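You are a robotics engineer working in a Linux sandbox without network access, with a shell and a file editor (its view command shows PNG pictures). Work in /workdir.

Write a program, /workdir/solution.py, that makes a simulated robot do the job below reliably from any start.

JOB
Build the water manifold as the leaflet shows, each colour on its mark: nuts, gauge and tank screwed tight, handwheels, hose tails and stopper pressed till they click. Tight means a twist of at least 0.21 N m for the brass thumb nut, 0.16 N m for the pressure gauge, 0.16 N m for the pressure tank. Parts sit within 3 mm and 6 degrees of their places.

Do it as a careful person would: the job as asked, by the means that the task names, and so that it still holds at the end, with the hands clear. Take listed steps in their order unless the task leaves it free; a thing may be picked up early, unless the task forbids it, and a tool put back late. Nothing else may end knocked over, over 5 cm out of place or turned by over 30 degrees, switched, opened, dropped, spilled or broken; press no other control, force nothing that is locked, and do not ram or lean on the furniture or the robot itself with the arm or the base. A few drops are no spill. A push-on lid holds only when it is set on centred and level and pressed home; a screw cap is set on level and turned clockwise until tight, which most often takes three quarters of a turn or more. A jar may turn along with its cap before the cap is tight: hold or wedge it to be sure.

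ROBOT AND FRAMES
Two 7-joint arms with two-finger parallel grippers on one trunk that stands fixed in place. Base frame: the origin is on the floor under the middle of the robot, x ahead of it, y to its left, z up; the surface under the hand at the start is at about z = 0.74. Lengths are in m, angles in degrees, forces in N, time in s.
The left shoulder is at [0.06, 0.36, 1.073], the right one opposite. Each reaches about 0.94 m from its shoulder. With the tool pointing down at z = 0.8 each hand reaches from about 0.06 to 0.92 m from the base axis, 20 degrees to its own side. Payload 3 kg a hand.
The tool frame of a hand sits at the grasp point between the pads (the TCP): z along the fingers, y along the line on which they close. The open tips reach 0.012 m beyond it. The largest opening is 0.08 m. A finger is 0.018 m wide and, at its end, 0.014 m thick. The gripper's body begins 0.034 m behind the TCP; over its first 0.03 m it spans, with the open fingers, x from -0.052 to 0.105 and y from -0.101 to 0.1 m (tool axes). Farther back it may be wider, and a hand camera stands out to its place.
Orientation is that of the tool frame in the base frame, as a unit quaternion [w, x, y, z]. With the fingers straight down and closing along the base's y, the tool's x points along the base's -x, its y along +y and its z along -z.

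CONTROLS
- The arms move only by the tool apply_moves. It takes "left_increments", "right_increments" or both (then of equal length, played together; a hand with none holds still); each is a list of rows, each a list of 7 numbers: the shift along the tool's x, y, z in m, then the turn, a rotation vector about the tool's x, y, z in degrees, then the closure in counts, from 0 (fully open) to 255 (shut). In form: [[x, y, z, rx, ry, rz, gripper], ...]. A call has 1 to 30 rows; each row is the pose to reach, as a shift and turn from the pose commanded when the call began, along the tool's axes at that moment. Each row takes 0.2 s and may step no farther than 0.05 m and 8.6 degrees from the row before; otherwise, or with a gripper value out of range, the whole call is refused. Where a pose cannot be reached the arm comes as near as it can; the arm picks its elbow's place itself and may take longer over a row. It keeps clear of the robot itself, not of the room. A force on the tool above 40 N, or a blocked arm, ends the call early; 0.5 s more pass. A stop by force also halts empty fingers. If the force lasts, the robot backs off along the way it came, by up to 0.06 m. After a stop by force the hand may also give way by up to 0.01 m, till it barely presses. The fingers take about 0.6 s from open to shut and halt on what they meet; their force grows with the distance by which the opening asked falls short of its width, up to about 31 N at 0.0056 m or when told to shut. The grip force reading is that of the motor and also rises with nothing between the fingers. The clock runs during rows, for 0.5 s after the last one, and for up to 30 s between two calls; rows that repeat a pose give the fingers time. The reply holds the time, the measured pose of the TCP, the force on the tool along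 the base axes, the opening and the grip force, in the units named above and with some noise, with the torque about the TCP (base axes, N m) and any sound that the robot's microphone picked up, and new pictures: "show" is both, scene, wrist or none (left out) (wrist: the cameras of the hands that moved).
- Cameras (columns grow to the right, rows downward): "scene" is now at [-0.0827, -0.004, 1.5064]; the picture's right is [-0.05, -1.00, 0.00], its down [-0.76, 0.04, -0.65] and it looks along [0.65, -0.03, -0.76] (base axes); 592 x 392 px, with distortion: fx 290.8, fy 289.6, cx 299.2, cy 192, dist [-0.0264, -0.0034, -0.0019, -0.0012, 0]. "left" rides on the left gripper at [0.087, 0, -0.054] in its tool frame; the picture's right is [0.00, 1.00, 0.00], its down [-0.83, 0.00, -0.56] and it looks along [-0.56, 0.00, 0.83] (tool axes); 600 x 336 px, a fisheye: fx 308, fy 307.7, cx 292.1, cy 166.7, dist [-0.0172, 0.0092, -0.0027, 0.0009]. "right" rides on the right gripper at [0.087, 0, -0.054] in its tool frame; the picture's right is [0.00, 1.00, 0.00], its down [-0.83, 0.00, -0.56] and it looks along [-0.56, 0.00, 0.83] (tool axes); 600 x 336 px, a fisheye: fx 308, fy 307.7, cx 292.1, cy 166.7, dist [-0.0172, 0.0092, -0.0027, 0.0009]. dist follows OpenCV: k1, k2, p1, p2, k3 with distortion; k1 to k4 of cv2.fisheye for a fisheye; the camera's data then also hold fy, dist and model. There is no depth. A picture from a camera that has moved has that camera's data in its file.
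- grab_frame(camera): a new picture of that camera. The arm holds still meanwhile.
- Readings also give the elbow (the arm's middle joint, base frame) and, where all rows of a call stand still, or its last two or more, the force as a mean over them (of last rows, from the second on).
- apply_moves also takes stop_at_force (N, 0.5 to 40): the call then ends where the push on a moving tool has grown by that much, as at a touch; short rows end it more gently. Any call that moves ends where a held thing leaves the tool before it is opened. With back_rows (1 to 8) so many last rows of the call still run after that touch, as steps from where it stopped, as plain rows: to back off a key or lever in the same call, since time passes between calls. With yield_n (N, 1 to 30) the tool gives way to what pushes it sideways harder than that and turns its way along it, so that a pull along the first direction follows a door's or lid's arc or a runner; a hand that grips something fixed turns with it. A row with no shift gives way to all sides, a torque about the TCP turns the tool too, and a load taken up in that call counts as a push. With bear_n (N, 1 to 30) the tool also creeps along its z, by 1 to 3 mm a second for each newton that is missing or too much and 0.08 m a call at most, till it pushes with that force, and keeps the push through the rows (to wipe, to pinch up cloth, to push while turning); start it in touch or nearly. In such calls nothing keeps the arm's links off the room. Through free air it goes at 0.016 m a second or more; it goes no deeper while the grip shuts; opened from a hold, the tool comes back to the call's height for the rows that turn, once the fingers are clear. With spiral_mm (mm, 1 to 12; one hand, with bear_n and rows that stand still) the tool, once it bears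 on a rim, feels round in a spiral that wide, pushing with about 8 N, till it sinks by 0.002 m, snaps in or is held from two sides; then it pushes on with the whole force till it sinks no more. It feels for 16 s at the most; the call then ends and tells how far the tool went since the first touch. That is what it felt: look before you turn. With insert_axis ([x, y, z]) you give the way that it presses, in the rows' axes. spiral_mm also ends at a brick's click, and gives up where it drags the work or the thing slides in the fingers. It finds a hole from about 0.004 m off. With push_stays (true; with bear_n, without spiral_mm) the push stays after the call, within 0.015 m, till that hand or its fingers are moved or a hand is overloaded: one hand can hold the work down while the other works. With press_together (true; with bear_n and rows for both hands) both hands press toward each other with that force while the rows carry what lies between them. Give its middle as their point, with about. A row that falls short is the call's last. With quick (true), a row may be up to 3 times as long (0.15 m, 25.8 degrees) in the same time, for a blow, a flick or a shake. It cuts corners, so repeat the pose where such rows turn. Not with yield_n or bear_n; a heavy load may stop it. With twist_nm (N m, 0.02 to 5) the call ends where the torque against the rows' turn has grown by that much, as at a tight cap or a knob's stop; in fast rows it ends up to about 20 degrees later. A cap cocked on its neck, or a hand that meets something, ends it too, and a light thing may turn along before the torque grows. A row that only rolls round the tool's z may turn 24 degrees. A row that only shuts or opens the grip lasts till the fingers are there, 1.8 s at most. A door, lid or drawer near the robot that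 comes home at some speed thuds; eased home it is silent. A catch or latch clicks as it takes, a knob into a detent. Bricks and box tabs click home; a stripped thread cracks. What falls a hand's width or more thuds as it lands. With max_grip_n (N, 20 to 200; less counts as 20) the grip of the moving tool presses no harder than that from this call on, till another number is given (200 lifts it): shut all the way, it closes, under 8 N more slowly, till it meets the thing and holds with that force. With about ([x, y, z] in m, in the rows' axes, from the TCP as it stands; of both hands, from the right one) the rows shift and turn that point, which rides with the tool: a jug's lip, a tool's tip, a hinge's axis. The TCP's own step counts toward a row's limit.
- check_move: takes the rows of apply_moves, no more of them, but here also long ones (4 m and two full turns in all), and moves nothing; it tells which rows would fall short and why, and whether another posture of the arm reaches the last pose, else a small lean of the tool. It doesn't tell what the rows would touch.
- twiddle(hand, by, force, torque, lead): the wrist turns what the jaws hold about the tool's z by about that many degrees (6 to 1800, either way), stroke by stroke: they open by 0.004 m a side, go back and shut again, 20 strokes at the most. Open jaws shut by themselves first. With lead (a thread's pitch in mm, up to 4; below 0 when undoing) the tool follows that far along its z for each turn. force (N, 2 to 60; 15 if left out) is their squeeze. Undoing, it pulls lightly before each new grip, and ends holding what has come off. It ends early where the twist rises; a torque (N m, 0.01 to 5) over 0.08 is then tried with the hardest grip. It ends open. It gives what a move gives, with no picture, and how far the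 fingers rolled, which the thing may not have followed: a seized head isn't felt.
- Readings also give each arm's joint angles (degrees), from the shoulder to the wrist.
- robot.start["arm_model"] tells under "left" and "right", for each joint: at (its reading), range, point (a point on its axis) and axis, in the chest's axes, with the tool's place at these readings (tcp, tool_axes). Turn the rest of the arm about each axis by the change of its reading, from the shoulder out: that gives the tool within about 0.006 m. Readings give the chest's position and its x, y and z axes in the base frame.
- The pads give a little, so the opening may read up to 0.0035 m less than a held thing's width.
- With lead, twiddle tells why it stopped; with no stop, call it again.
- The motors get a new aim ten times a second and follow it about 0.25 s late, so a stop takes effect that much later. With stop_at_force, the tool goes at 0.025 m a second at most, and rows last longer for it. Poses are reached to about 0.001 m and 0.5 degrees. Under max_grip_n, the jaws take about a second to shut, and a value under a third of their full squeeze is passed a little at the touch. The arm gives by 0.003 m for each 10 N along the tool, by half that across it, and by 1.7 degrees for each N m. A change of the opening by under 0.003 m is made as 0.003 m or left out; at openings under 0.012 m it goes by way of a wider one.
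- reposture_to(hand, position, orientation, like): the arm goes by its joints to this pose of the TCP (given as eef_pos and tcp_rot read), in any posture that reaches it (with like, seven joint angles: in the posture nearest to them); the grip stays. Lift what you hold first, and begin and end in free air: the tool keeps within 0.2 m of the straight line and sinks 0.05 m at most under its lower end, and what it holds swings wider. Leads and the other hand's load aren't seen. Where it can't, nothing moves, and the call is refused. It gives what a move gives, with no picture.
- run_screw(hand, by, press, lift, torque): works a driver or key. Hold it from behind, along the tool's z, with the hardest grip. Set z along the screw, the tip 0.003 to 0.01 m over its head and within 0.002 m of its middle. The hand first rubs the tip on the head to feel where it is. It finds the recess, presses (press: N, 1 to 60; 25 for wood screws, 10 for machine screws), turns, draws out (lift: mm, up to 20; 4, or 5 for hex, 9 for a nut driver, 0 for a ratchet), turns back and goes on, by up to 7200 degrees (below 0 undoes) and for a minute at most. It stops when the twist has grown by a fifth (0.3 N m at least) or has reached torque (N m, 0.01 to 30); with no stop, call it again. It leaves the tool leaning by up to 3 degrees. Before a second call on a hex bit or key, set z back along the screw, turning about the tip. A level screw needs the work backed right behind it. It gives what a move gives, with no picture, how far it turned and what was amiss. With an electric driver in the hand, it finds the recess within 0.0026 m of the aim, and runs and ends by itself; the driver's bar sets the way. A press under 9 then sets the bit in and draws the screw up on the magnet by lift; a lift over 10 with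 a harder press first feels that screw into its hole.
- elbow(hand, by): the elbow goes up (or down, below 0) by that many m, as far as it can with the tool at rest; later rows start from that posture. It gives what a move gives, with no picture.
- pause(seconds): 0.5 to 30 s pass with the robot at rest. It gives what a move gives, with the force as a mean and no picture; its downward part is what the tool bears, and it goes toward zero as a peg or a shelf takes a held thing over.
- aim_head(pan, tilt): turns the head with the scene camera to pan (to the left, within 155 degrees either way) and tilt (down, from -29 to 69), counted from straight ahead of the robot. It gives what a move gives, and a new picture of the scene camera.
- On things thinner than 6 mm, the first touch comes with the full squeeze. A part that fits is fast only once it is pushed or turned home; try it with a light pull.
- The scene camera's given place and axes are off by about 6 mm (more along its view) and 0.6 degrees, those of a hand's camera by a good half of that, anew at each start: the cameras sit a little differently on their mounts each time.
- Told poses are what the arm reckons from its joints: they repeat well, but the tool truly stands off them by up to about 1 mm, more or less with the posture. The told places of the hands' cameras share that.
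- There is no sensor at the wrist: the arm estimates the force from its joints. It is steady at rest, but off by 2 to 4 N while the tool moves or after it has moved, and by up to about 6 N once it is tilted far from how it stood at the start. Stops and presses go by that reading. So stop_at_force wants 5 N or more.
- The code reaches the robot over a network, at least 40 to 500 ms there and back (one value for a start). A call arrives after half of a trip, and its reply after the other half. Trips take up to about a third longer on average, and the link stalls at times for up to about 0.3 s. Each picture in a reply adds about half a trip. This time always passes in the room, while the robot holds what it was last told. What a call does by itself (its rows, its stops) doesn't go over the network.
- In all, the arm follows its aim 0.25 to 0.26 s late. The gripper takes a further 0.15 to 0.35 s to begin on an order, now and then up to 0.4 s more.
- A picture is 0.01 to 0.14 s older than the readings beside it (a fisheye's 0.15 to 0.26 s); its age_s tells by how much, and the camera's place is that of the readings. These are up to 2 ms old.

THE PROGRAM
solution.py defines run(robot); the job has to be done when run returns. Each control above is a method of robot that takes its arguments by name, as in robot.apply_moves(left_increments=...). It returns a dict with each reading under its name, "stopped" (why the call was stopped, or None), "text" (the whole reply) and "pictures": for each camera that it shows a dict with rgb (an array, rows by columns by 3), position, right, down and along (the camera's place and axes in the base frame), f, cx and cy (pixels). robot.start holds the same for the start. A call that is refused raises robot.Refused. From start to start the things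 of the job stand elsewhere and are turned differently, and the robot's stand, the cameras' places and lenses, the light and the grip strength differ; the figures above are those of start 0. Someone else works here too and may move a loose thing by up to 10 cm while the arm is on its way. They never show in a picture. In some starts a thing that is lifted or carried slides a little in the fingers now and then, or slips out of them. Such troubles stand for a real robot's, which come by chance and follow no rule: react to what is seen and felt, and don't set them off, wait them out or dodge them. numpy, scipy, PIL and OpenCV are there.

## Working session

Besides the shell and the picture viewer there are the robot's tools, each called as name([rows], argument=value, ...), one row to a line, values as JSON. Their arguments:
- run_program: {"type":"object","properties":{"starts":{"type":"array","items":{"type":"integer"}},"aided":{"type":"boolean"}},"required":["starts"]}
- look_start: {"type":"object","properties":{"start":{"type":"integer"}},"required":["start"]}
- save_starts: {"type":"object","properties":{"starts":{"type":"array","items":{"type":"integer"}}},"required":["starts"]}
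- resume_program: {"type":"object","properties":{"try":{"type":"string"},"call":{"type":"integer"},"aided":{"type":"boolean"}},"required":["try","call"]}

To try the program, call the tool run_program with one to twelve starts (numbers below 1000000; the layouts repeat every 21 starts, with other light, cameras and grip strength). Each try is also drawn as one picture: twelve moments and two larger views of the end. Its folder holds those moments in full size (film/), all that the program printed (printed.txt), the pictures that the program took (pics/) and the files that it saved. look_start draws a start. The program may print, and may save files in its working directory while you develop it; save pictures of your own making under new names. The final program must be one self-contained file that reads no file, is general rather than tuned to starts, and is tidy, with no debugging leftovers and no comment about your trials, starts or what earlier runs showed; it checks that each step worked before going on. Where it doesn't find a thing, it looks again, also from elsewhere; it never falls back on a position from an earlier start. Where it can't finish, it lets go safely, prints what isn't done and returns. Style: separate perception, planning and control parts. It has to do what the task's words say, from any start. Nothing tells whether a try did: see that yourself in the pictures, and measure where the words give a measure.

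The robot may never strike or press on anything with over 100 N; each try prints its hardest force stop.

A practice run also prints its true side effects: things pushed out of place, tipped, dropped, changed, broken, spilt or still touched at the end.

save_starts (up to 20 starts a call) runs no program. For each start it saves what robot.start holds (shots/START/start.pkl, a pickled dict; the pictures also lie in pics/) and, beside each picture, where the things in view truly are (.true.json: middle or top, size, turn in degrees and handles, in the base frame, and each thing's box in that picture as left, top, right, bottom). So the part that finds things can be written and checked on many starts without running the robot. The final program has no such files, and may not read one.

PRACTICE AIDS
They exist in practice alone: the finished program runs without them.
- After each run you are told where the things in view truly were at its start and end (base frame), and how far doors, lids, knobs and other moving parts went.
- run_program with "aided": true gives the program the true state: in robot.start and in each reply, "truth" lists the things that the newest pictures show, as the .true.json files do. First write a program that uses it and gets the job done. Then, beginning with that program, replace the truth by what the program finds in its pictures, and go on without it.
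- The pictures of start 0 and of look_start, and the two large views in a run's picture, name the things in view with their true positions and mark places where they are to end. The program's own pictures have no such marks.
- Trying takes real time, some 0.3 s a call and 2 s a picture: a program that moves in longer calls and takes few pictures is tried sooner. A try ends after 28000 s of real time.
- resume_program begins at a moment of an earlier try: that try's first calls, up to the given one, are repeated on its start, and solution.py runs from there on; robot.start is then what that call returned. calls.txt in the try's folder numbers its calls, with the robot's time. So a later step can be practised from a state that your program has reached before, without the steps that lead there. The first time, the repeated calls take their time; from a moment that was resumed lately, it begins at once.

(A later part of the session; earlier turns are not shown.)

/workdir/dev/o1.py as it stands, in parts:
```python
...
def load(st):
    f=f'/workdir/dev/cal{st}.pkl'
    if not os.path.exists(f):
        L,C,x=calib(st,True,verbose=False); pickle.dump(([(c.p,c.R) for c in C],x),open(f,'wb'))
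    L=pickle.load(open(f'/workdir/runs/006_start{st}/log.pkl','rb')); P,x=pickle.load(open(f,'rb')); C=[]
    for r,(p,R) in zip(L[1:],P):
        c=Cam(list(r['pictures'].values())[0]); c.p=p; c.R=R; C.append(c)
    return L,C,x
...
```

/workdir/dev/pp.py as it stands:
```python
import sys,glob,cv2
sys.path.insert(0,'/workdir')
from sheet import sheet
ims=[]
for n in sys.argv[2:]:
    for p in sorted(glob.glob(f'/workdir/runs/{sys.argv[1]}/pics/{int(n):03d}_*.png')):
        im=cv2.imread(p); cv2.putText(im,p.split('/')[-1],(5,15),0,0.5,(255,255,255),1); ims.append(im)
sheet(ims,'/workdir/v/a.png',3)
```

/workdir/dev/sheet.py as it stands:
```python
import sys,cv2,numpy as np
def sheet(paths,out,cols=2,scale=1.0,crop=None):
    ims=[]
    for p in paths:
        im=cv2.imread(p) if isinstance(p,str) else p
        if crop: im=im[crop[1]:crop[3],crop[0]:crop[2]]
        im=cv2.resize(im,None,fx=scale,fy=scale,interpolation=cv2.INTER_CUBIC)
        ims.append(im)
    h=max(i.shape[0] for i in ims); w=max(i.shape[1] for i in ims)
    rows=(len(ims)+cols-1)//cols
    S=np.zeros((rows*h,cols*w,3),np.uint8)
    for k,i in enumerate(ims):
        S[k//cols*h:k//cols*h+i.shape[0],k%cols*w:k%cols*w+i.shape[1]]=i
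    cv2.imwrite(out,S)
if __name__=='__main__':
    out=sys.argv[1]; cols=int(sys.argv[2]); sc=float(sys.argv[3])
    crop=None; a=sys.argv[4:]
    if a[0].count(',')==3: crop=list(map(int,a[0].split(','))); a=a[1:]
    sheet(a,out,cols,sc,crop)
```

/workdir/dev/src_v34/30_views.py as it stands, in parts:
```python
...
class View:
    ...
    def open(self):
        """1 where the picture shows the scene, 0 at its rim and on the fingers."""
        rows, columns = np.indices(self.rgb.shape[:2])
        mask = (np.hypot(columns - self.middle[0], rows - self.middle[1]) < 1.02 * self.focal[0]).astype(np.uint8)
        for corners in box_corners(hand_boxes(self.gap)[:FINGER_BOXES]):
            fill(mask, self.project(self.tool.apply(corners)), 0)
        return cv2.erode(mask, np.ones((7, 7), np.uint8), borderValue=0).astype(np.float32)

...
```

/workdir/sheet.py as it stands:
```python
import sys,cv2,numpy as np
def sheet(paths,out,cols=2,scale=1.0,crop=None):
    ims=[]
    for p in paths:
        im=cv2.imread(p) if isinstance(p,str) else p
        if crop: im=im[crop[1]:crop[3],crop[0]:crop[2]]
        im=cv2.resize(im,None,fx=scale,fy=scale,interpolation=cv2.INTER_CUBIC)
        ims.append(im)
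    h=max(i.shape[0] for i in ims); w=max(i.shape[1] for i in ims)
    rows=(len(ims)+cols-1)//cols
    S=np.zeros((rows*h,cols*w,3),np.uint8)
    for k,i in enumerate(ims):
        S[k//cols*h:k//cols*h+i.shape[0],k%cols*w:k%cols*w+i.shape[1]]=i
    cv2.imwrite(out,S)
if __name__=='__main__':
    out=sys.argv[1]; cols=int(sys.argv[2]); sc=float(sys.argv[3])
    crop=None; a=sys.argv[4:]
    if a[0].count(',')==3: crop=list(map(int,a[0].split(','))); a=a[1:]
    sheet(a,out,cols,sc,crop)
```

View /workdir/v/a.png

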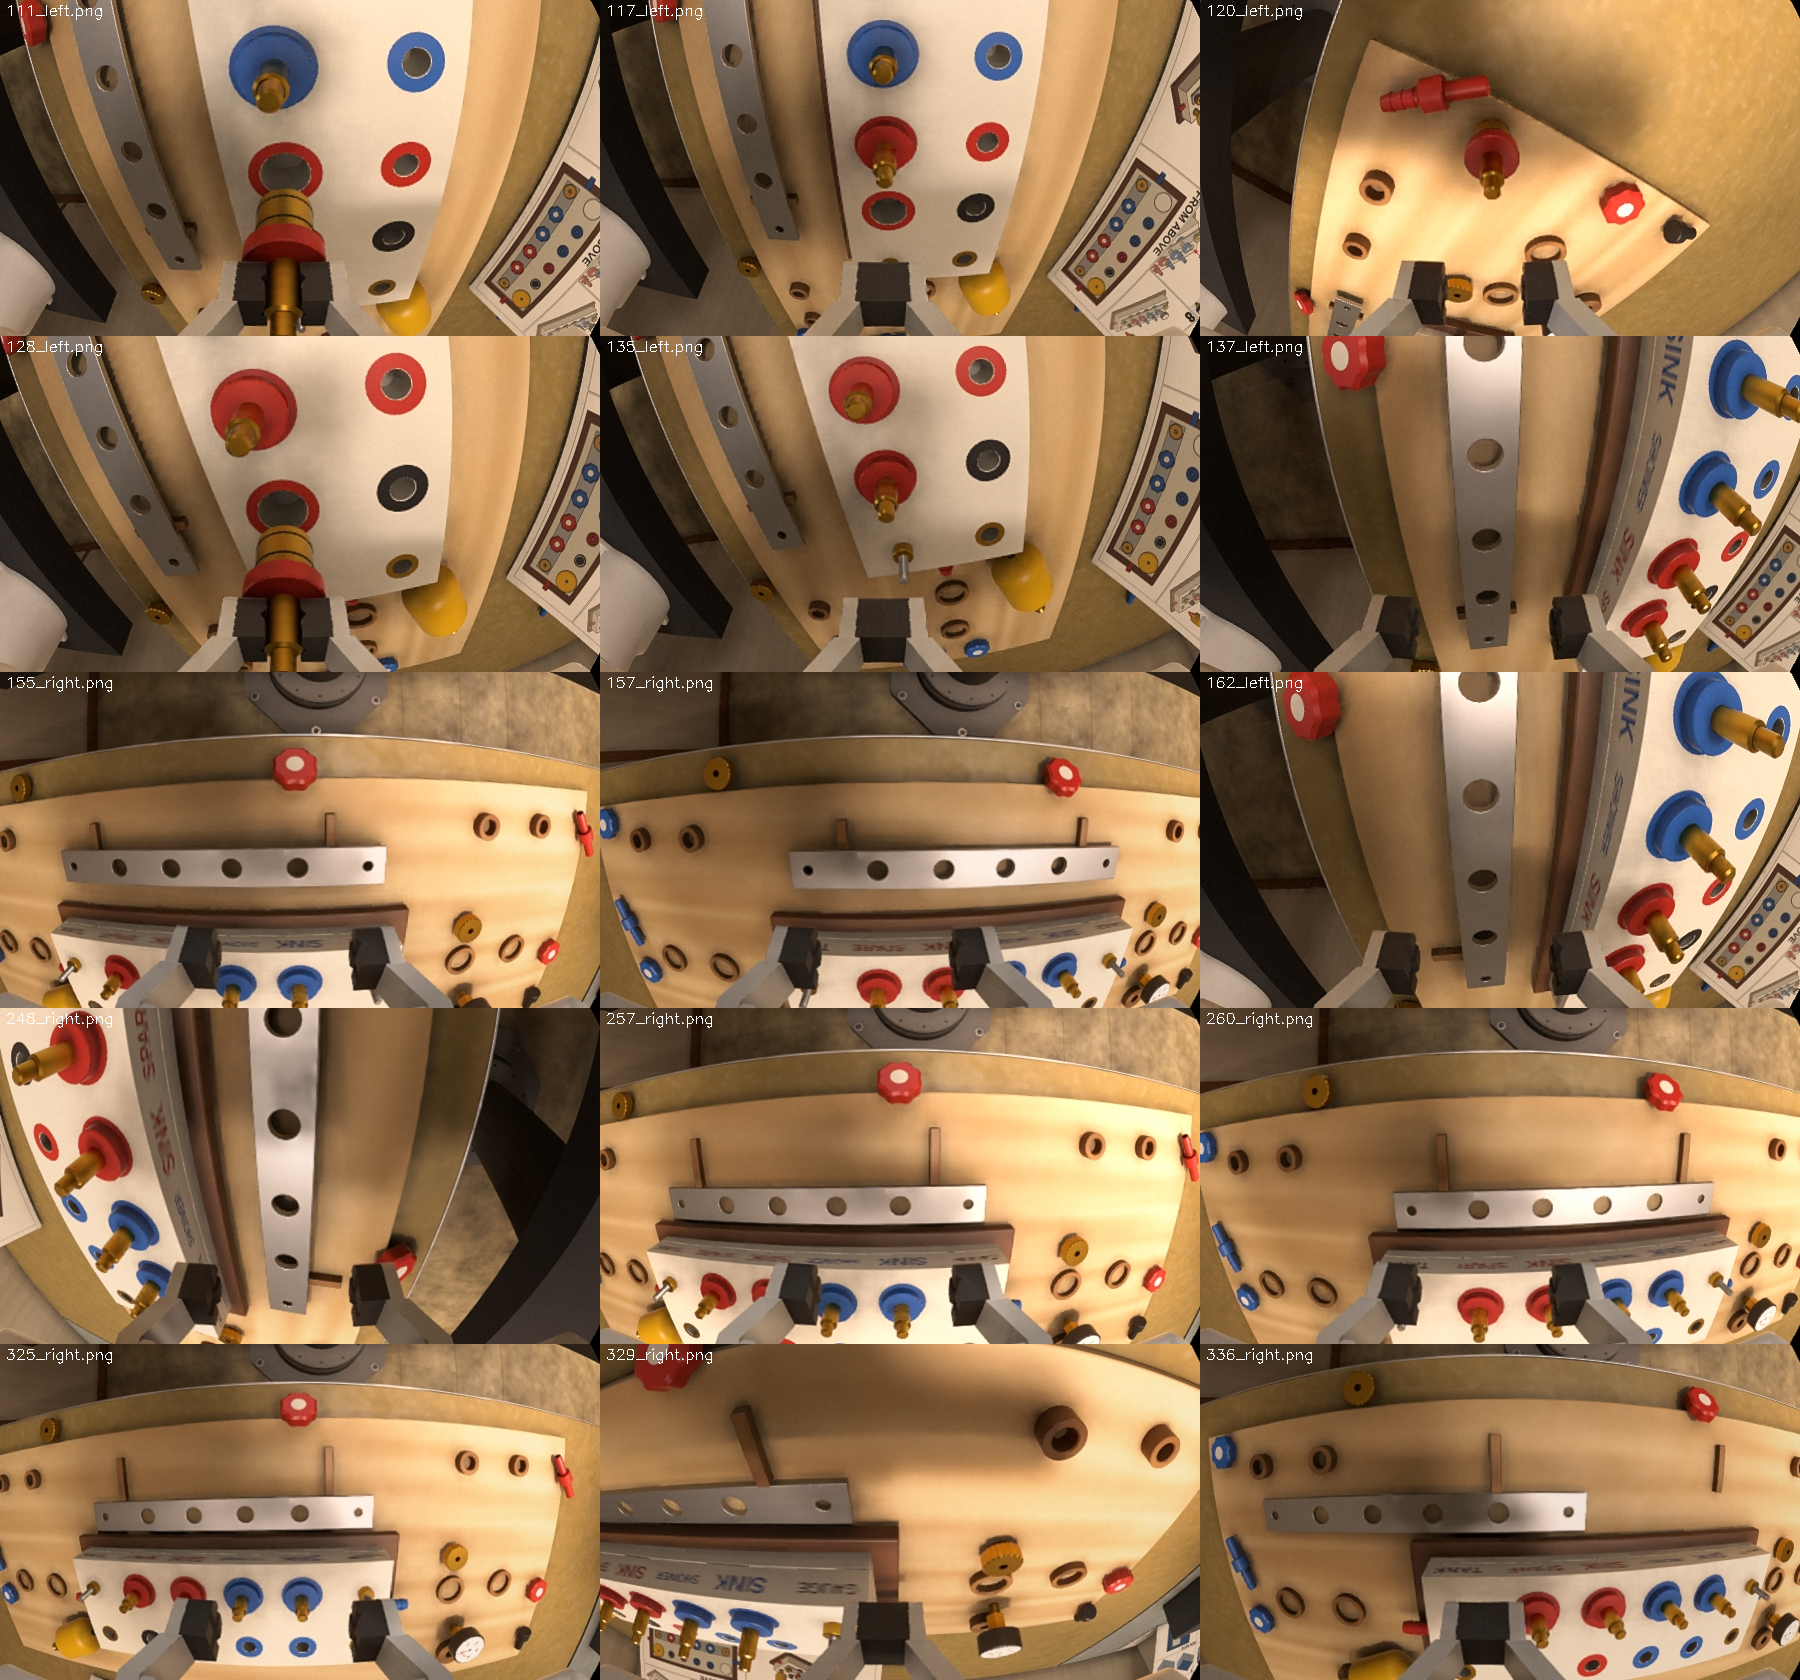

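```bash
cd /workdir; cat runs/034_start204/pics/137_left.json; echo; sed -n 76,135p runs/034_start204/calls.txt | awk '{printf "%s:%s:%s ", $1,$2,substr($4,1,5)} END{print ""}' | fold -w 220; ls runs/034_start204/pics | sed -n 1,400p | grep json | head -60 | tr '\n' ' '; grep -n "PLATE" dev/src/50_planning.py
```

```text
{"position": [0.3584, -0.0728, 0.8901], "right": [0.9921, 0.0125, 0.1243], "down": [-0.0594, -0.828, 0.5575], "along": [0.1099, -0.5606, -0.8208], "f": 308.0, "cx": 292.1, "cy": 166.7, "fy": 307.7, "dist": [-0.0172, 0.0092, -0.0027, 0.0009], "model": "fisheye", "age_s": 0.209}
76:136.0:apply 77:137.8:apply 78:138.7:apply 79:142.6:apply 80:144.2:apply 81:144.4:check 82:146.0:apply 83:147.0:check 84:149.6:apply 85:149.8:check 86:153.1:apply 87:154.3:check 88:155.5:apply 89:158.1:apply 90:159.5:a
pply 91:160.8:apply 92:161.2:check 93:164.4:apply 94:166.2:apply 95:170.3:apply 96:172.1:apply 97:172.3:check 98:173.9:apply 99:174.7:check 100:177.6:apply 101:178.6:check 102:179.8:apply 103:182.2:apply 104:183.6:apply 
105:185.0:apply 106:185.4:check 107:189.4:apply 108:191.2:apply 109:192.1:apply 110:196.1:apply 111:197.9:apply 112:198.1:check 113:199.7:apply 114:200.5:check 115:202.3:apply 116:203.1:check 117:204.3:apply 118:207.2:re
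pos 119:207.3:check 120:208.1:apply 121:208.2:check 122:212.1:apply 123:214.7:apply 124:216.4:apply 125:218.4:apply 126:219.8:apply 127:220.0:check 128:221.7:apply 129:224.5:repos 130:224.7:check 131:226.0:apply 132:226.
2:check 133:228.0:apply 134:229.9:check 135:232.6:apply 
000_left.json 000_right.json 000_scene.json 004_left.json 009_right.json 011_right.json 013_right.json 016_right.json 018_right.json 021_right.json 023_right.json 025_right.json 028_right.json 030_right.json 035_left.json 037_left.json 041_left.json 043_left.json 046_left.json 048_left.json 050_left.json 053_left.json 055_left.json 058_left.json 060_left.json 065_right.json 074_right.json 080_right.json 083_right.json 091_right.json 098_right.json 103_left.json 111_left.json 117_left.json 120_left.json 128_left.json 135_left.json 137_left.json 155_right.json 157_right.json 162_left.json 167_right.json 169_right.json 173_left.json 178_right.json 181_right.json 185_left.json 190_right.json 192_right.json 197_left.json 201_right.json 203_right.json 205_right.json 208_right.json 210_right.json 212_right.json 214_right.json 216_right.json 218_right.json 220_right.json 161:    grips = plate_grips(body.pose) if body.kind is PLATE else [*side_grips(body), *end_grips(body)]
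509:                for yaw in range(0, 360, 180 if kind is PLATE else 15) for slack, cost in ((14, 0), (7, 2))]
540:        if load.kind is PLATE or angle_between(load.pose.z, -UP) < 60:
567:        if kind is PLATE:
```

```bash
cd /workdir; grep -h "SETBACK" runs/02[3-9]*/log.txt runs/03*/log.txt | sed 's/^ *[0-9]* *[0-9]* //' | sed -E 's/(red|blue) //' | sort | uniq -c | sort -rn | head -40; grep "missed" runs/02[3-9]*/log.txt runs/03*/log.txt | cut -c1-120; grep -n "def plate_grips" -A16 dev/src/50_planning.py
```

```text
     24 SETBACK in recovery the robot refused a move: row 1 steps farther than a row can; nothing moved
     23 SETBACK the robot refused a move: row 1 steps farther than a row can; nothing moved
     14 SETBACK doubt (test)
     12 SETBACK the handwheel was let fall (test)
     12 SETBACK the arm cannot get there
     10 SETBACK the cartridge slipped out of the hand
     10 SETBACK let fall over the slot (test)
      7 SETBACK the thumb nut was let fall (test)
      7 SETBACK the hose tail does not show where it was
      5 SETBACK the hose tail slipped out of the hand
      5 SETBACK the cartridge was let fall (test)
      4 SETBACK the hose tail was let fall (test)
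      4 SETBACK the fingers missed the thumb nut
      3 SETBACK the thumb nut does not show where it was
      3 SETBACK the pressure tank slipped out of the hand
      3 SETBACK the hand met something
      3 SETBACK the fingers missed the hose tail
      3 SETBACK the arm did not get to its pose
      3 SETBACK in looking the arm cannot get there
      2 SETBACK the thumb nut slipped out of the hand
      2 SETBACK the thread of the pressure tank did not catch
      2 SETBACK the pressure tank did not go in
      2 SETBACK the fingers missed the handwheel
      2 SETBACK the cartridge does not show where it was
      2 SETBACK the blanking stopper slipped out of the hand
      1 SETBACK the pressure tank was let fall (test)
      1 SETBACK the pressure gauge was let fall (test)
      1 SETBACK the keeper plate slipped out of the hand
      1 SETBACK the handwheel slipped out of the hand
      1 SETBACK the handwheel is not where it seemed to be in the hand
      1 SETBACK the handwheel has moved
      1 SETBACK the handwheel does not show where it was
      1 SETBACK the handwheel does not show in its place
      1 SETBACK the fingers missed the cartridge
      1 SETBACK the cartridge did not go in
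      1 SETBACK the blanking stopper does not show where it was
      1 SETBACK in recovery the hose tail slipped out of the hand
runs/023_start25/log.txt: 433   995 SETBACK the fingers missed the red handwheel
runs/024_start55/log.txt: 308   660 SETBACK the fingers missed the red hose tail
runs/026_start100/log.txt: 158   313 SETBACK the fingers missed the thumb nut
runs/026_start95/log.txt: 342   766 SETBACK the fingers missed the blue hose tail
runs/030_start127/log.txt: 161   291 SETBACK the fingers missed the thumb nut
runs/032_start144/log.txt: 578  1278 SETBACK the fingers missed the red handwheel
runs/032_start150/log.txt: 383   773 SETBACK the fingers missed the thumb nut
runs/033_start155/log.txt: 270   593 SETBACK the fingers missed the blue hose tail
runs/033_start159/log.txt: 198   433 SETBACK the fingers missed the thumb nut
runs/033_start163/log.txt: 125   236 SETBACK the fingers missed the blue cartridge
134:def plate_grips(pose):
135-    for roll, shift in itertools.product((0, -7, 7, -12, 12), (0, -52, 52)):
136-        yield pose.apply([shift * MM, 0, 6 * MM]), turn(pose.x, roll) @ -pose.z, turn(pose.x, roll) @ pose.y, 32
137-
138-
139-def side_grips(body):
140-    pose = body.pose
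141-    beneath = swing(UP, pose.z) @ AHEAD if body.tilt % 180 < 1 else unit(pose.z[2] * pose.z - UP)
142-    for azimuth in range(0, 360, 15):
143-        closing = np.cross(pose.z, turn(pose.z, azimuth) @ beneath)
144-        for height, width, slants in body.kind.grips:
145-            for slant in {*slants, np.clip(round(body.tilt), min(slants), max(slants))}:
146-                yield pose.p + height * MM * pose.z, turn(closing, -slant) @ -pose.z, closing, width
147-
148-
149-def end_grips(body):
150-    if body.kind.flat_ends and 50 < body.tilt < 130:
```

```bash
cd /workdir; cat runs/034_start204/pics/248_right.json; echo; cat runs/034_start204/pics/162_left.json; echo;  grep -H "pick . keeper plate" runs/02[3-9]*/log.txt runs/03*/log.txt | sed 's/runs.//; s/.log.txt//' | awk '{print $1,$5,$8,$10,$11,$12,$14,$16,$18,$20}' | column -t | awk '$8!=0' ; grep -h "pick . keeper plate" runs/02[3-9]*/log.txt runs/03*/log.txt | wc -l; sed -n 152,200p dev/src/50_planning.py; grep -n "def grip" -A45 dev/src/50_planning.py | sed -n 1,200p | tail -75
```

```text
{"position": [0.3671, -0.2426, 0.8936], "right": [-0.9785, -0.009, -0.2062], "down": [-0.1243, 0.8235, 0.5535], "along": [0.1648, 0.5673, -0.8069], "f": 308.0, "cx": 292.1, "cy": 166.7, "fy": 307.7, "dist": [-0.0172, 0.0092, -0.0027, 0.0009], "model": "fisheye", "age_s": 0.192}
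{"position": [0.3789, -0.0707, 0.8888], "right": [0.9916, 0.0063, 0.129], "down": [-0.0671, -0.8286, 0.5559], "along": [0.1104, -0.5599, -0.8212], "f": 308.0, "cx": 292.1, "cy": 166.7, "fy": 307.7, "dist": [-0.0172, 0.0092, -0.0027, 0.0009], "model": "fisheye", "age_s": 0.222}
51
        closing = unit(axis * [1, 1, 0]) if abs(axis[2]) < 0.25 else axis
        for roll, aside in itertools.product(range(-45, 46, 15), (0, -4, 4)):
            pointing = turn(closing, roll) @ unit(closing[2] * closing - UP)
            place = body.centre + aside * MM * np.cross(closing, pointing)
            yield place, pointing, closing, body.kind.length / MM + 15 * norm(closing - axis)


def grip_poses(body):
    """Poses of a hand that could take the body from above, with the width between its fingers."""
    grips = plate_grips(body.pose) if body.kind is PLATE else [*side_grips(body), *end_grips(body)]
    return [(Pose(place, axes_from(pointing, sign * closing)), width * MM)
            for place, pointing, closing, width in grips if -pointing[2] > np.cos(np.radians(50)) for sign in (1, -1)]


def ways_to_rest(load):
    """The load on a level top at the origin, in each way that keeps the hand clear of it; a disc may hover a little."""
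    axis, corners = tool_axes() @ load.pose.z, box_corners(hand_boxes(load.width + 10 * MM)).reshape(-1, 3)
    rotations = [swing(axis, turn(UP, heading(axis)) @ turn(LEFT, tilt) @ UP)
                 for tilt in load.kind.rests if abs(angle_between(axis, UP) - tilt) < 48]
    bodies = [resting(load.kind, rotation @ tool_axes() @ load.pose.R, (0, 0), 0) for rotation in rotations]
    lifts = [max(-body.pose.apply(load.pose.local(corners))[:, 2].min(), 0) for body in bodies]
    return [Body(body.kind, body.pose.shifted(lift * UP))
            for body, lift in zip(bodies, lifts) if lift <= 3.5 * MM * load.kind.is_disc]


def pinches_cleanly(load):
    """Whether only the pads meet the part when the hand shuts on it."""
    points = load.pose.apply(load.kind.skin)
    return box_distance(points, swept_hand(load.width + 2 * MM)) > 0


def pushes(body):
    """Points on the axis of a loose part and level directions in which it could be pushed there."""
    directions = [turn(UP, heading(body.pose.z) + angle) @ AHEAD for angle in (0, 90, 180, 270)]
    ends = body.pose.apply(np.outer((0.13, 0.87), body.kind.length * UP)) if 50 < body.tilt < 130 else ()
    return [*((body.centre, direction) for direction in directions), *itertools.product(ends, directions[1::2])]


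def pushed(body, point, shift):
    """Where the part ends up as a point on its axis is pushed along; its other end trails behind."""
    arm = 2 * (point - body.centre)
    swivel = heading(arm + shift) - heading(arm) if norm(arm) > MM else 0
    return Body(body.kind, body.pose.turned(turn(UP, swivel), point).shifted(shift))


def fingertip_poses(body, point, direction):
    """Poses of a shut hand whose tips stand just behind the part, ready for a push."""
    local = flat_pose(point, heading(direction)).local(body.skin)
    tips = point + (local[np.abs(local[:, 1]) < 15 * MM, 0].min() - 20 * MM) * direction
177-def pinches_cleanly(load):
178-    """Whether only the pads meet the part when the hand shuts on it."""
179-    points = load.pose.apply(load.kind.skin)
180-    return box_distance(points, swept_hand(load.width + 2 * MM)) > 0
181-
182-
183-def pushes(body):
184-    """Points on the axis of a loose part and level directions in which it could be pushed there."""
185-    directions = [turn(UP, heading(body.pose.z) + angle) @ AHEAD for angle in (0, 90, 180, 270)]
186-    ends = body.pose.apply(np.outer((0.13, 0.87), body.kind.length * UP)) if 50 < body.tilt < 130 else ()
187-    return [*((body.centre, direction) for direction in directions), *itertools.product(ends, directions[1::2])]
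188-
189-
190-def pushed(body, point, shift):
191-    """Where the part ends up as a point on its axis is pushed along; its other end trails behind."""
192-    arm = 2 * (point - body.centre)
193-    swivel = heading(arm + shift) - heading(arm) if norm(arm) > MM else 0
194-    return Body(body.kind, body.pose.turned(turn(UP, swivel), point).shifted(shift))
195-
196-
197-def fingertip_poses(body, point, direction):
198-    """Poses of a shut hand whose tips stand just behind the part, ready for a push."""
199-    local = flat_pose(point, heading(direction)).local(body.skin)
200-    tips = point + (local[np.abs(local[:, 1]) < 15 * MM, 0].min() - 20 * MM) * direction
201-    tips[2] = max(min(point[2], body.centre[2]) - 5 * MM, body.skin[:, 2].min() + 4 * MM)
202-    leaning = [turn(turn(UP, azimuth) @ direction, 15) @ -UP for azimuth in range(0, 360, 45)]
203-    return [Pose(tips, tool_axes(heading(direction) + spin, pointing)).backed(FINGER_REACH)
204-            for spin in range(0, 360, 90) for pointing in [-UP, *leaning]]
--
430:    def grip(self, body, away=(), wanted=True):
431-        """The best grip on a loose part, as if the parts `away` were gone; a wanted one should lead on to its slot."""
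432-        if any(lies_on(other, body) for other in self.scene.loose if other is not body and other not in away):
433-            return None
434-        obstacles, slot = Obstacles(self.scene, body, *away), self.slot_for(body.kind)
435-        carrying = 10 * norm(slot.pose(self.scene.block, 0).p - body.centre)
436-
437-        def complete(aim):
438-            choices = []
439-            for (back, short, cost), (slack, extra) in itertools.product(GRIP_DEPTHS, GRIP_SLACKS):
440-                if not choices or choices[-1].cost > aim.cost + cost + extra:
441-                    tool, width = aim.tool.shifted(back * MM * unit(UP - aim.tool.y[2] * aim.tool.y)), aim.opening
442-                    load = Load(body.kind, tool.inverse() @ body.pose, width)
443-                    choice = aim.dearer(cost + extra, tool=tool, load=load, opening=opening_for(width, slack * MM))
444-                    choice = self.with_room(choice, obstacles, short * MM)
445-                    shut = tool.shifted(short * MM * UP), hand_boxes(width)[:FINGER_BOXES]
446-                    if choice and pinches_cleanly(load) and obstacles.room(*shut) > MM:
447-                        choices.append(cheapest(choices + [choice]))
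448-            if not choices:
449-                return None
450-            return choices[-1].dearer(self.onward_cost(aim.hand, choices[-1].load) if wanted else 0)
451-
452-        def off_balance(tool):
453-            return 800 * max(norm((tool.p - body.centre)[:2]) - 0.03, 0)
454-
455-        aims = [Aim(hand, tool, width, carrying + off_balance(tool), body=body)
456-                for tool, width in grip_poses(body) for hand in self.hands]
457-        return self.best(aims + self.swivelled(aims, obstacles), complete)
458-
459-    def swivelled(self, aims, obstacles):
460-        """Those of the aims that leave the forearm little room, with the elbow in a place that may leave it more."""
461-        cramped = {aim.tool for aim in self.within_reach(aims) if obstacles.forearm_room(aim.forearm) < FOREARM_ROOM}
462-        return [aim.dearer(4, swivel=RAISING_SWIVEL) for aim in aims if aim.tool in cramped]
463-
464-    def nudge(self, body):
465-        """The aims between which shut fingertips push a cramped part to where it can be gripped, or None."""
466-        everything, others = Obstacles(self.scene), Obstacles(self.scene, body)
467-        standing = others.standing[norm(others.standing - body.centre) < 0.3]
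468-        choices = []
469-        for distance, (point, direction) in itertools.product((0.05, 0.08, 0.12, 0.18), pushes(body)):
470-            shifts = np.linspace(0, distance, 6)[:, None] * direction
471-            way = [pushed(body, point, shift) for shift in shifts]
472-            gaps = [cdist(step.skin[::4], standing).min(initial=1) for step in way]
473-            if min(gaps) < min(gaps[0] - MM, 5 * MM) or not self.scene.in_zone(way[-1].centre):
474-                continue
475-bash: column: command not found
```

```bash
cd /workdir; grep -H "pick . keeper plate" runs/02[3-9]*/log.txt runs/03*/log.txt | sed 's/runs.//; s/.log.txt//' | grep -v "tilt 0 " ; sed -n 12,58p dev/src/50_planning.py; sed -n 335,429p dev/src/50_planning.py
```

```text
023_start22: 112   205 pick L keeper plate t0 y-80 (0.447 0.023 0.769) spin -89 tilt 7 open 48 cost 12
023_start25: 127   241 pick R keeper plate t0 y-106 (0.472 -0.110 0.767) spin 90 tilt 7 open 48 cost 10
023_start28: 132   246 pick R keeper plate t0 y-150 (0.473 -0.059 0.769) spin 90 tilt 7 open 48 cost 11
023_start32: 115   239 pick R keeper plate t0 y-103 (0.374 -0.110 0.767) spin 90 tilt 7 open 48 cost 12
023_start44: 111   204 pick L keeper plate t0 y-106 (0.424 0.007 0.769) spin -92 tilt 7 open 48 cost 9
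023_start73: 147   273 pick R keeper plate t0 y105 (0.424 -0.060 0.768) spin 90 tilt 7 open 48 cost 12
024_start49: 122   222 pick R keeper plate t0 y-72 (0.473 -0.062 0.767) spin 90 tilt 7 open 48 cost 12
024_start56: 129   226 pick R keeper plate t0 y121 (0.325 -0.012 0.767) spin 90 tilt 7 open 48 cost 12
024_start57: 114   216 pick L keeper plate t0 y-73 (0.378 -0.154 0.767) spin -89 tilt 7 open 48 cost 16
024_start61: 113   218 pick R keeper plate t0 y-103 (0.364 -0.086 0.767) spin 90 tilt 7 open 48 cost 12
024_start79: 147   283 pick R keeper plate t0 y148 (0.308 -0.023 0.767) spin 90 tilt 7 open 48 cost 11
026_start100: 135   273 pick R keeper plate t0 y-123 (0.310 -0.026 0.767) spin 90 tilt 7 open 48 cost 12
026_start89: 113   213 pick L keeper plate t0 y-82 (0.385 0.011 0.767) spin -90 tilt 7 open 48 cost 10
026_start91: 124   235 pick R keeper plate t0 y34 (0.473 -0.061 0.767) spin 90 tilt 7 open 48 cost 11
026_start93: 114   223 pick R keeper plate t0 y-75 (0.479 -0.176 0.767) spin 91 tilt 7 open 48 cost 11
026_start95: 213   396 pick R keeper plate t0 y-69 (0.375 -0.111 0.767) spin 90 tilt 7 open 48 cost 11
026_start99: 114   213 pick R keeper plate t0 y-78 (0.376 -0.155 0.767) spin 91 tilt 7 open 48 cost 13
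027_start112: 122   237 pick R keeper plate t0 y41 (0.475 -0.062 0.768) spin 90 tilt 7 open 48 cost 12
027_start113: 114   220 pick L keeper plate t0 y80 (0.322 -0.009 0.767) spin -90 tilt 7 open 48 cost 10
027_start114: 114   216 pick R keeper plate t0 y172 (0.480 -0.180 0.767) spin 91 tilt 7 open 48 cost 11
027_start117: 110   226 pick L keeper plate t0 y-55 (0.373 -0.008 0.767) spin -90 tilt 7 open 48 cost 12
027_start121: 132   242 pick R keeper plate t0 y-116 (0.310 -0.023 0.767) spin 90 tilt 7 open 48 cost 11
030_start126: 112   254 pick L keeper plate t0 y104 (0.424 -0.009 0.767) spin -90 tilt 7 open 48 cost 13
030_start127: 113   209 pick L keeper plate t0 y-91 (0.447 0.023 0.769) spin -89 tilt 7 open 48 cost 12
030_start127: 125   228 pick L keeper plate t0 y-125 (0.448 0.022 0.768) spin -89 tilt 7 open 48 cost 13
030_start129: 127   261 pick L keeper plate t0 y-24 (0.324 0.040 0.767) spin -90 tilt 7 open 48 cost 11
030_start130: 124   272 pick R keeper plate t0 y74 (0.475 -0.108 0.768) spin 90 tilt 7 open 48 cost 9
031_start131: 113   198 pick L keeper plate t0 y144 (0.383 0.013 0.767) spin -90 tilt 7 open 48 cost 11
031_start136: 135   252 pick R keeper plate t0 y-117 (0.422 -0.058 0.767) spin 90 tilt 7 open 48 cost 11
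031_start137: 120   220 pick R keeper plate t0 y-106 (0.375 -0.107 0.767) spin 90 tilt 7 open 48 cost 12
031_start140: 129   236 pick R keeper plate t0 y50 (0.325 -0.010 0.767) spin 90 tilt 7 open 48 cost 10
031_start141: 117   217 pick R keeper plate t0 y-143 (0.375 -0.153 0.767) spin 91 tilt 7 open 48 cost 10
032_start143: 193   333 pick L keeper plate t0 y95 (0.423 -0.008 0.768) spin -90 tilt 7 open 48 cost 9
032_start144: 110   200 pick L keeper plate t0 y-39 (0.326 -0.109 0.767) spin -90 tilt 7 open 48 cost 16
032_start145: 114   212 pick R keeper plate t0 y-160 (0.365 -0.086 0.767) spin 90 tilt 7 open 48 cost 12
032_start147: 143   294 pick L keeper plate t0 y-78 (0.425 -0.008 0.769) spin -90 tilt 7 open 48 cost 13
032_start150: 289   576 pick L keeper plate t0 y-100 (0.323 0.040 0.767) spin -90 tilt 7 open 48 cost 11
032_start154: 137   246 pick R keeper plate t0 y-147 (0.473 -0.061 0.767) spin 90 tilt 7 open 48 cost 12
033_start151: 126   237 pick R keeper plate t0 y-137 (0.474 -0.111 0.767) spin 90 tilt 7 open 48 cost 11
033_start151: 144   267 pick L keeper plate t0 y-74 (0.472 -0.110 0.768) spin -89 tilt 7 open 48 cost 16
033_start153: 199   450 pick R keeper plate t0 y114 (0.473 -0.110 0.769) spin 90 tilt 7 open 48 cost 9
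033_start153: 218   487 pick L keeper plate t0 y177 (0.475 -0.109 0.768) spin -90 tilt 7 open 48 cost 13
033_start155: 121   226 pick L keeper plate t0 y96 (0.323 -0.012 0.769) spin -90 tilt 7 open 48 cost 12
033_start155: 138   255 pick R keeper plate t0 y137 (0.328 -0.013 0.767) spin 90 tilt 7 open 48 cost 14
033_start156: 116   220 pick R keeper plate t0 y-152 (0.480 -0.178 0.767) spin 91 tilt 7 open 48 cost 12
033_start159: 131   257 pick L keeper plate t0 y107 (0.374 -0.009 0.769) spin -90 tilt 7 open 48 cost 12
033_start163: 207   384 pick R keeper plate t0 y-107 (0.308 -0.024 0.768) spin 90 tilt 7 open 48 cost 10
RAISING_SWIVEL = -30       # brings the elbow inward and the forearm's thick end up
FOLDED = 0.303             # with the wrist any nearer to the shoulder's axis, the elbow is at its end
HOVER = 70 * MM
ROW_SHIFT, ROW_TURN, ROW_ROLL = 45 * MM, 8.0, 23.0
FIRST_STROKE = 170         # degrees by which a tippy part is screwed in before the hand lets go
HAND_OVER_COST, EDGE_ON_COST, SET_DOWN_COST = 20, 35, 60

# By how many mm a grip is raised, by how many more the fingertips may be stopped by what lies beneath, and the cost.
GRIP_DEPTHS = ((0, 0, 0), (2, 0, 0.4), (4, 0, 1.6), (6, 0, 3.6), (7.5, 0, 5.6), (9, 0, 8), (9, 2.5, 70))
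GRIP_SLACKS = ((16, 0), (9, 3), (5, 8))   # by how many mm the fingers open wider than the part, and the cost

# Where a hand looks, ahead of the block and outward from it, at what height, and with what spin, distance and lean.
SURVEY_STATIONS = (
    (-0.01, 0, BLOCK_TOP, 0, 0.28, 0), (0, 0.02, BLOCK_TOP, -80, 0.26, 0), (0, 0.06, BLOCK_TOP, 80, 0.28, 10),
    (0, 0.04, BLOCK_TOP, 0, 0.22, 25), (-0.13, 0.05, BOARD_TOP, 0, 0.28, 25), (-0.10, 0.32, BOARD_TOP, 0, 0.28, 25),
    (0.04, 0.32, BOARD_TOP, 0, 0.28, 10), (0.17, 0.32, BOARD_TOP, 0, 0.3, 0), (0.18, 0.08, BOARD_TOP, 0, 0.3, 0))


@dataclass
class Load:
    """A held part: its pose in the tool frame, and its width between the fingers."""
    kind: Kind
    pose: Pose
    width: float
    doubtful: bool = False     # whether it has proved to be somewhere else

    @property
    def box(self):
        return box_round(self.pose.apply(self.kind.skin))

    @property
    def is_edge_on(self):
        """Whether the hand's camera sees it so much from the side that it cannot tell where its axis is."""
        return self.pose.z[0] < -0.2


@dataclass
class Aim:
    """A pose for a hand and the opening of its fingers there."""
    hand: "Hand"
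    tool: Pose
    opening: float
    cost: float = 0.0
    load: Load = None          # what the hand will hold once it shuts there
    body: Body = None          # the loose part that this is
    swivel: float = 0.0        # of the upper arm
    forearm: np.ndarray = None
    """How many of the marks that the plate leaves bare the hand's camera would see."""
    marks = block.apply([[x * MM, TAIL_ROW * MM, 0] for x in (-END_X, *PORT_XS, END_X)])
    right, down, along = (tool @ hand.camera).local(marks).T
    return ((np.abs(right) < 1.2 * along) & (-0.55 * along < down) & (down < 0.25 * along)).sum()


def parking_pose(hand):
    return Pose([0.54, 0.4 * hand.outward, 1.22], tool_axes(-20 * hand.outward))


def overview_pose(hand, attempt):
    return Pose([0.4 + 0.05 * (attempt % 2), (0.15 - 0.1 * (attempt % 3)) * hand.outward, 1.06], tool_axes())


def survey_poses(hand, block, attempt):
    """Poses that show the block from several sides, and then the hand's half of the bench."""
    side, aside = hand.outward, (0, 0.04, -0.04)[attempt % 3]
    return [viewpoint(hand, np.array([block.p[0] + x, block.p[1] + side * (y + aside), z]), side * spin, distance, lean)
            for x, y, z, spin, distance, lean in SURVEY_STATIONS]


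class Planner:
    """Chooses the next pose from the state of the scene and the hands."""

    def __init__(self, scene, hands):
        self.scene, self.hands = scene, hands
        self.refused, self.onward_costs = [], {}

    def start_afresh(self):
        self.refused, self.onward_costs = [], {}

    def refuse(self, aim):
        """Keeps later plans away from a pose that did not work."""
        self.refused.append(aim)
        self.onward_costs = {}

    def other(self, hand):
        return self.hands[1 - self.hands.index(hand)]

    def slot_for(self, kind):
        return next(slot for slot in SLOTS if slot.kind is kind and slot not in self.scene.filled)

    def within_reach(self, aims):
        """The aims that their hands can take, each with the cost of getting there."""
        found = []
        for hand in self.hands:
            own = [aim for aim in aims if aim.hand is hand
                   and not any(bad.hand is hand and bad.tool.is_near(aim.tool, 25 * MM, 10) for bad in self.refused)]
            if own:
                now, joints_now, swivels = hand.tool, hand.joints, [aim.swivel for aim in own]
                joints_there, solved_there = hand.chain.solve([aim.tool for aim in own], swivels)
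                solved_there &= ~sticks_out(hand, joints_there, self.scene)
                joints_short, solved_short = hand.chain.solve([aim.tool.backed(HOVER) for aim in own], swivels)
                solved_both, arms = solved_there & solved_short, forearms(hand, joints_there)
                for aim, joints, solved, forearm in zip(own, joints_short, solved_both, arms):
                    wrist = aim.tool.backed(0.2).p
                    crossing = max(-hand.outward * wrist[1], -hand.outward * aim.tool.p[1] - 0.08)
                    folding = FOLDED - norm((wrist - hand.chain.shoulder)[:2])
                    if solved and wrist[0] > 0.2 and folding < 0.023 and crossing < 0.28:
                        travel = 3 * norm(aim.tool.p - now.p) + 0.6 * abs(joints[6] - joints_now[6])
                        strain = 30 * max(crossing, 0) + np.interp(folding, (-0.017, 0, 0.003), (0, 4, 50))
                        found.append(aim.dearer(travel + slant_of(aim.tool) / 5 + strain, forearm=forearm))
        return sorted(found, key=lambda aim: aim.cost)

    @staticmethod
    def with_room(aim, obstacles, short=0.0):
        """The aim with a cost for its lack of room, or None if it has too little; the hand may stop a little short."""
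        room = obstacles.room(aim.tool.shifted(short * UP), swept_hand(aim.opening))
        if room < LEAST_ROOM or (arm_room := obstacles.forearm_room(aim.forearm)) < AMPLE_ROOM:
            return None
        return aim.dearer((1.5 * max(AMPLE_ROOM - room, 0) + FOREARM_ROOM - arm_room) / MM)

    def best(self, aims, complete):
        """The cheapest of the aims once `complete` has added what else each costs, or has ruled it out."""
        best = None
        for aim in self.within_reach(aims):
            if best and aim.cost >= best.cost:
                break
            best = cheapest([best, complete(aim)])
        return best

    def fetch(self, kind):
        """The grip on a part of this kind, or else on a part that is in the way of one; None if there is neither."""
        wanted = [body for body in self.scene.loose if body.kind is kind]
        if aim := cheapest(self.grip(body) for body in wanted):
            return aim
        for body in wanted:
            distances = {other: cdist(body.skin[::9], other.skin[::9]).min()
                         for other in self.scene.loose if other is not body}
            near = sorted((other for other in distances if distances[other] < 0.12), key=distances.get)
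            for away in [[other] for other in near] + [near]:
                if self.grip(body, away) and (aim := cheapest(self.grip(other, wanted=False) for other in away)):
                    return aim
        return None
```

```bash
cd /workdir; for n in 329 336 338 340 348 351 353 357 402 407 414 415 416 417 422; do f=$(ls runs/034_start204/pics/${n}_*.json); python3 -c "
import json,math; d=json.load(open('$f')); print('$n',d['position'],'roll %.1f'%math.degrees(math.asin(d['right'][2])))"; done; python3 dev/pp.py 034_start204 338 340 348 351 353 357 407 414 417
```

```text
329 [0.2981, 0.0112, 0.8619] roll 0.3
336 [0.3589, -0.2673, 0.982] roll 0.2
338 [0.3591, -0.4061, 0.9828] roll 0.2
340 [0.4203, -0.4761, 0.8856] roll -0.2
348 [0.4366, -0.429, 0.9134] roll 0.1
351 [0.3757, -0.2206, 0.9832] roll 0.1
353 [0.3744, -0.3588, 0.9835] roll 0.0
357 [0.3617, 0.1476, 1.1117] roll 0.3
402 [0.5185, -0.0771, 0.9969] roll 0.1
407 [0.4168, -0.4335, 0.8883] roll 0.1
414 [0.4822, -0.2441, 0.9263] roll 0.1
415 [0.4823, -0.2434, 0.9115] roll -0.0
416 [0.4792, -0.2431, 0.9134] roll -0.4
417 [0.4811, -0.2427, 0.9131] roll -0.3
422 [0.4787, -0.2424, 0.9284] roll 0.1
```

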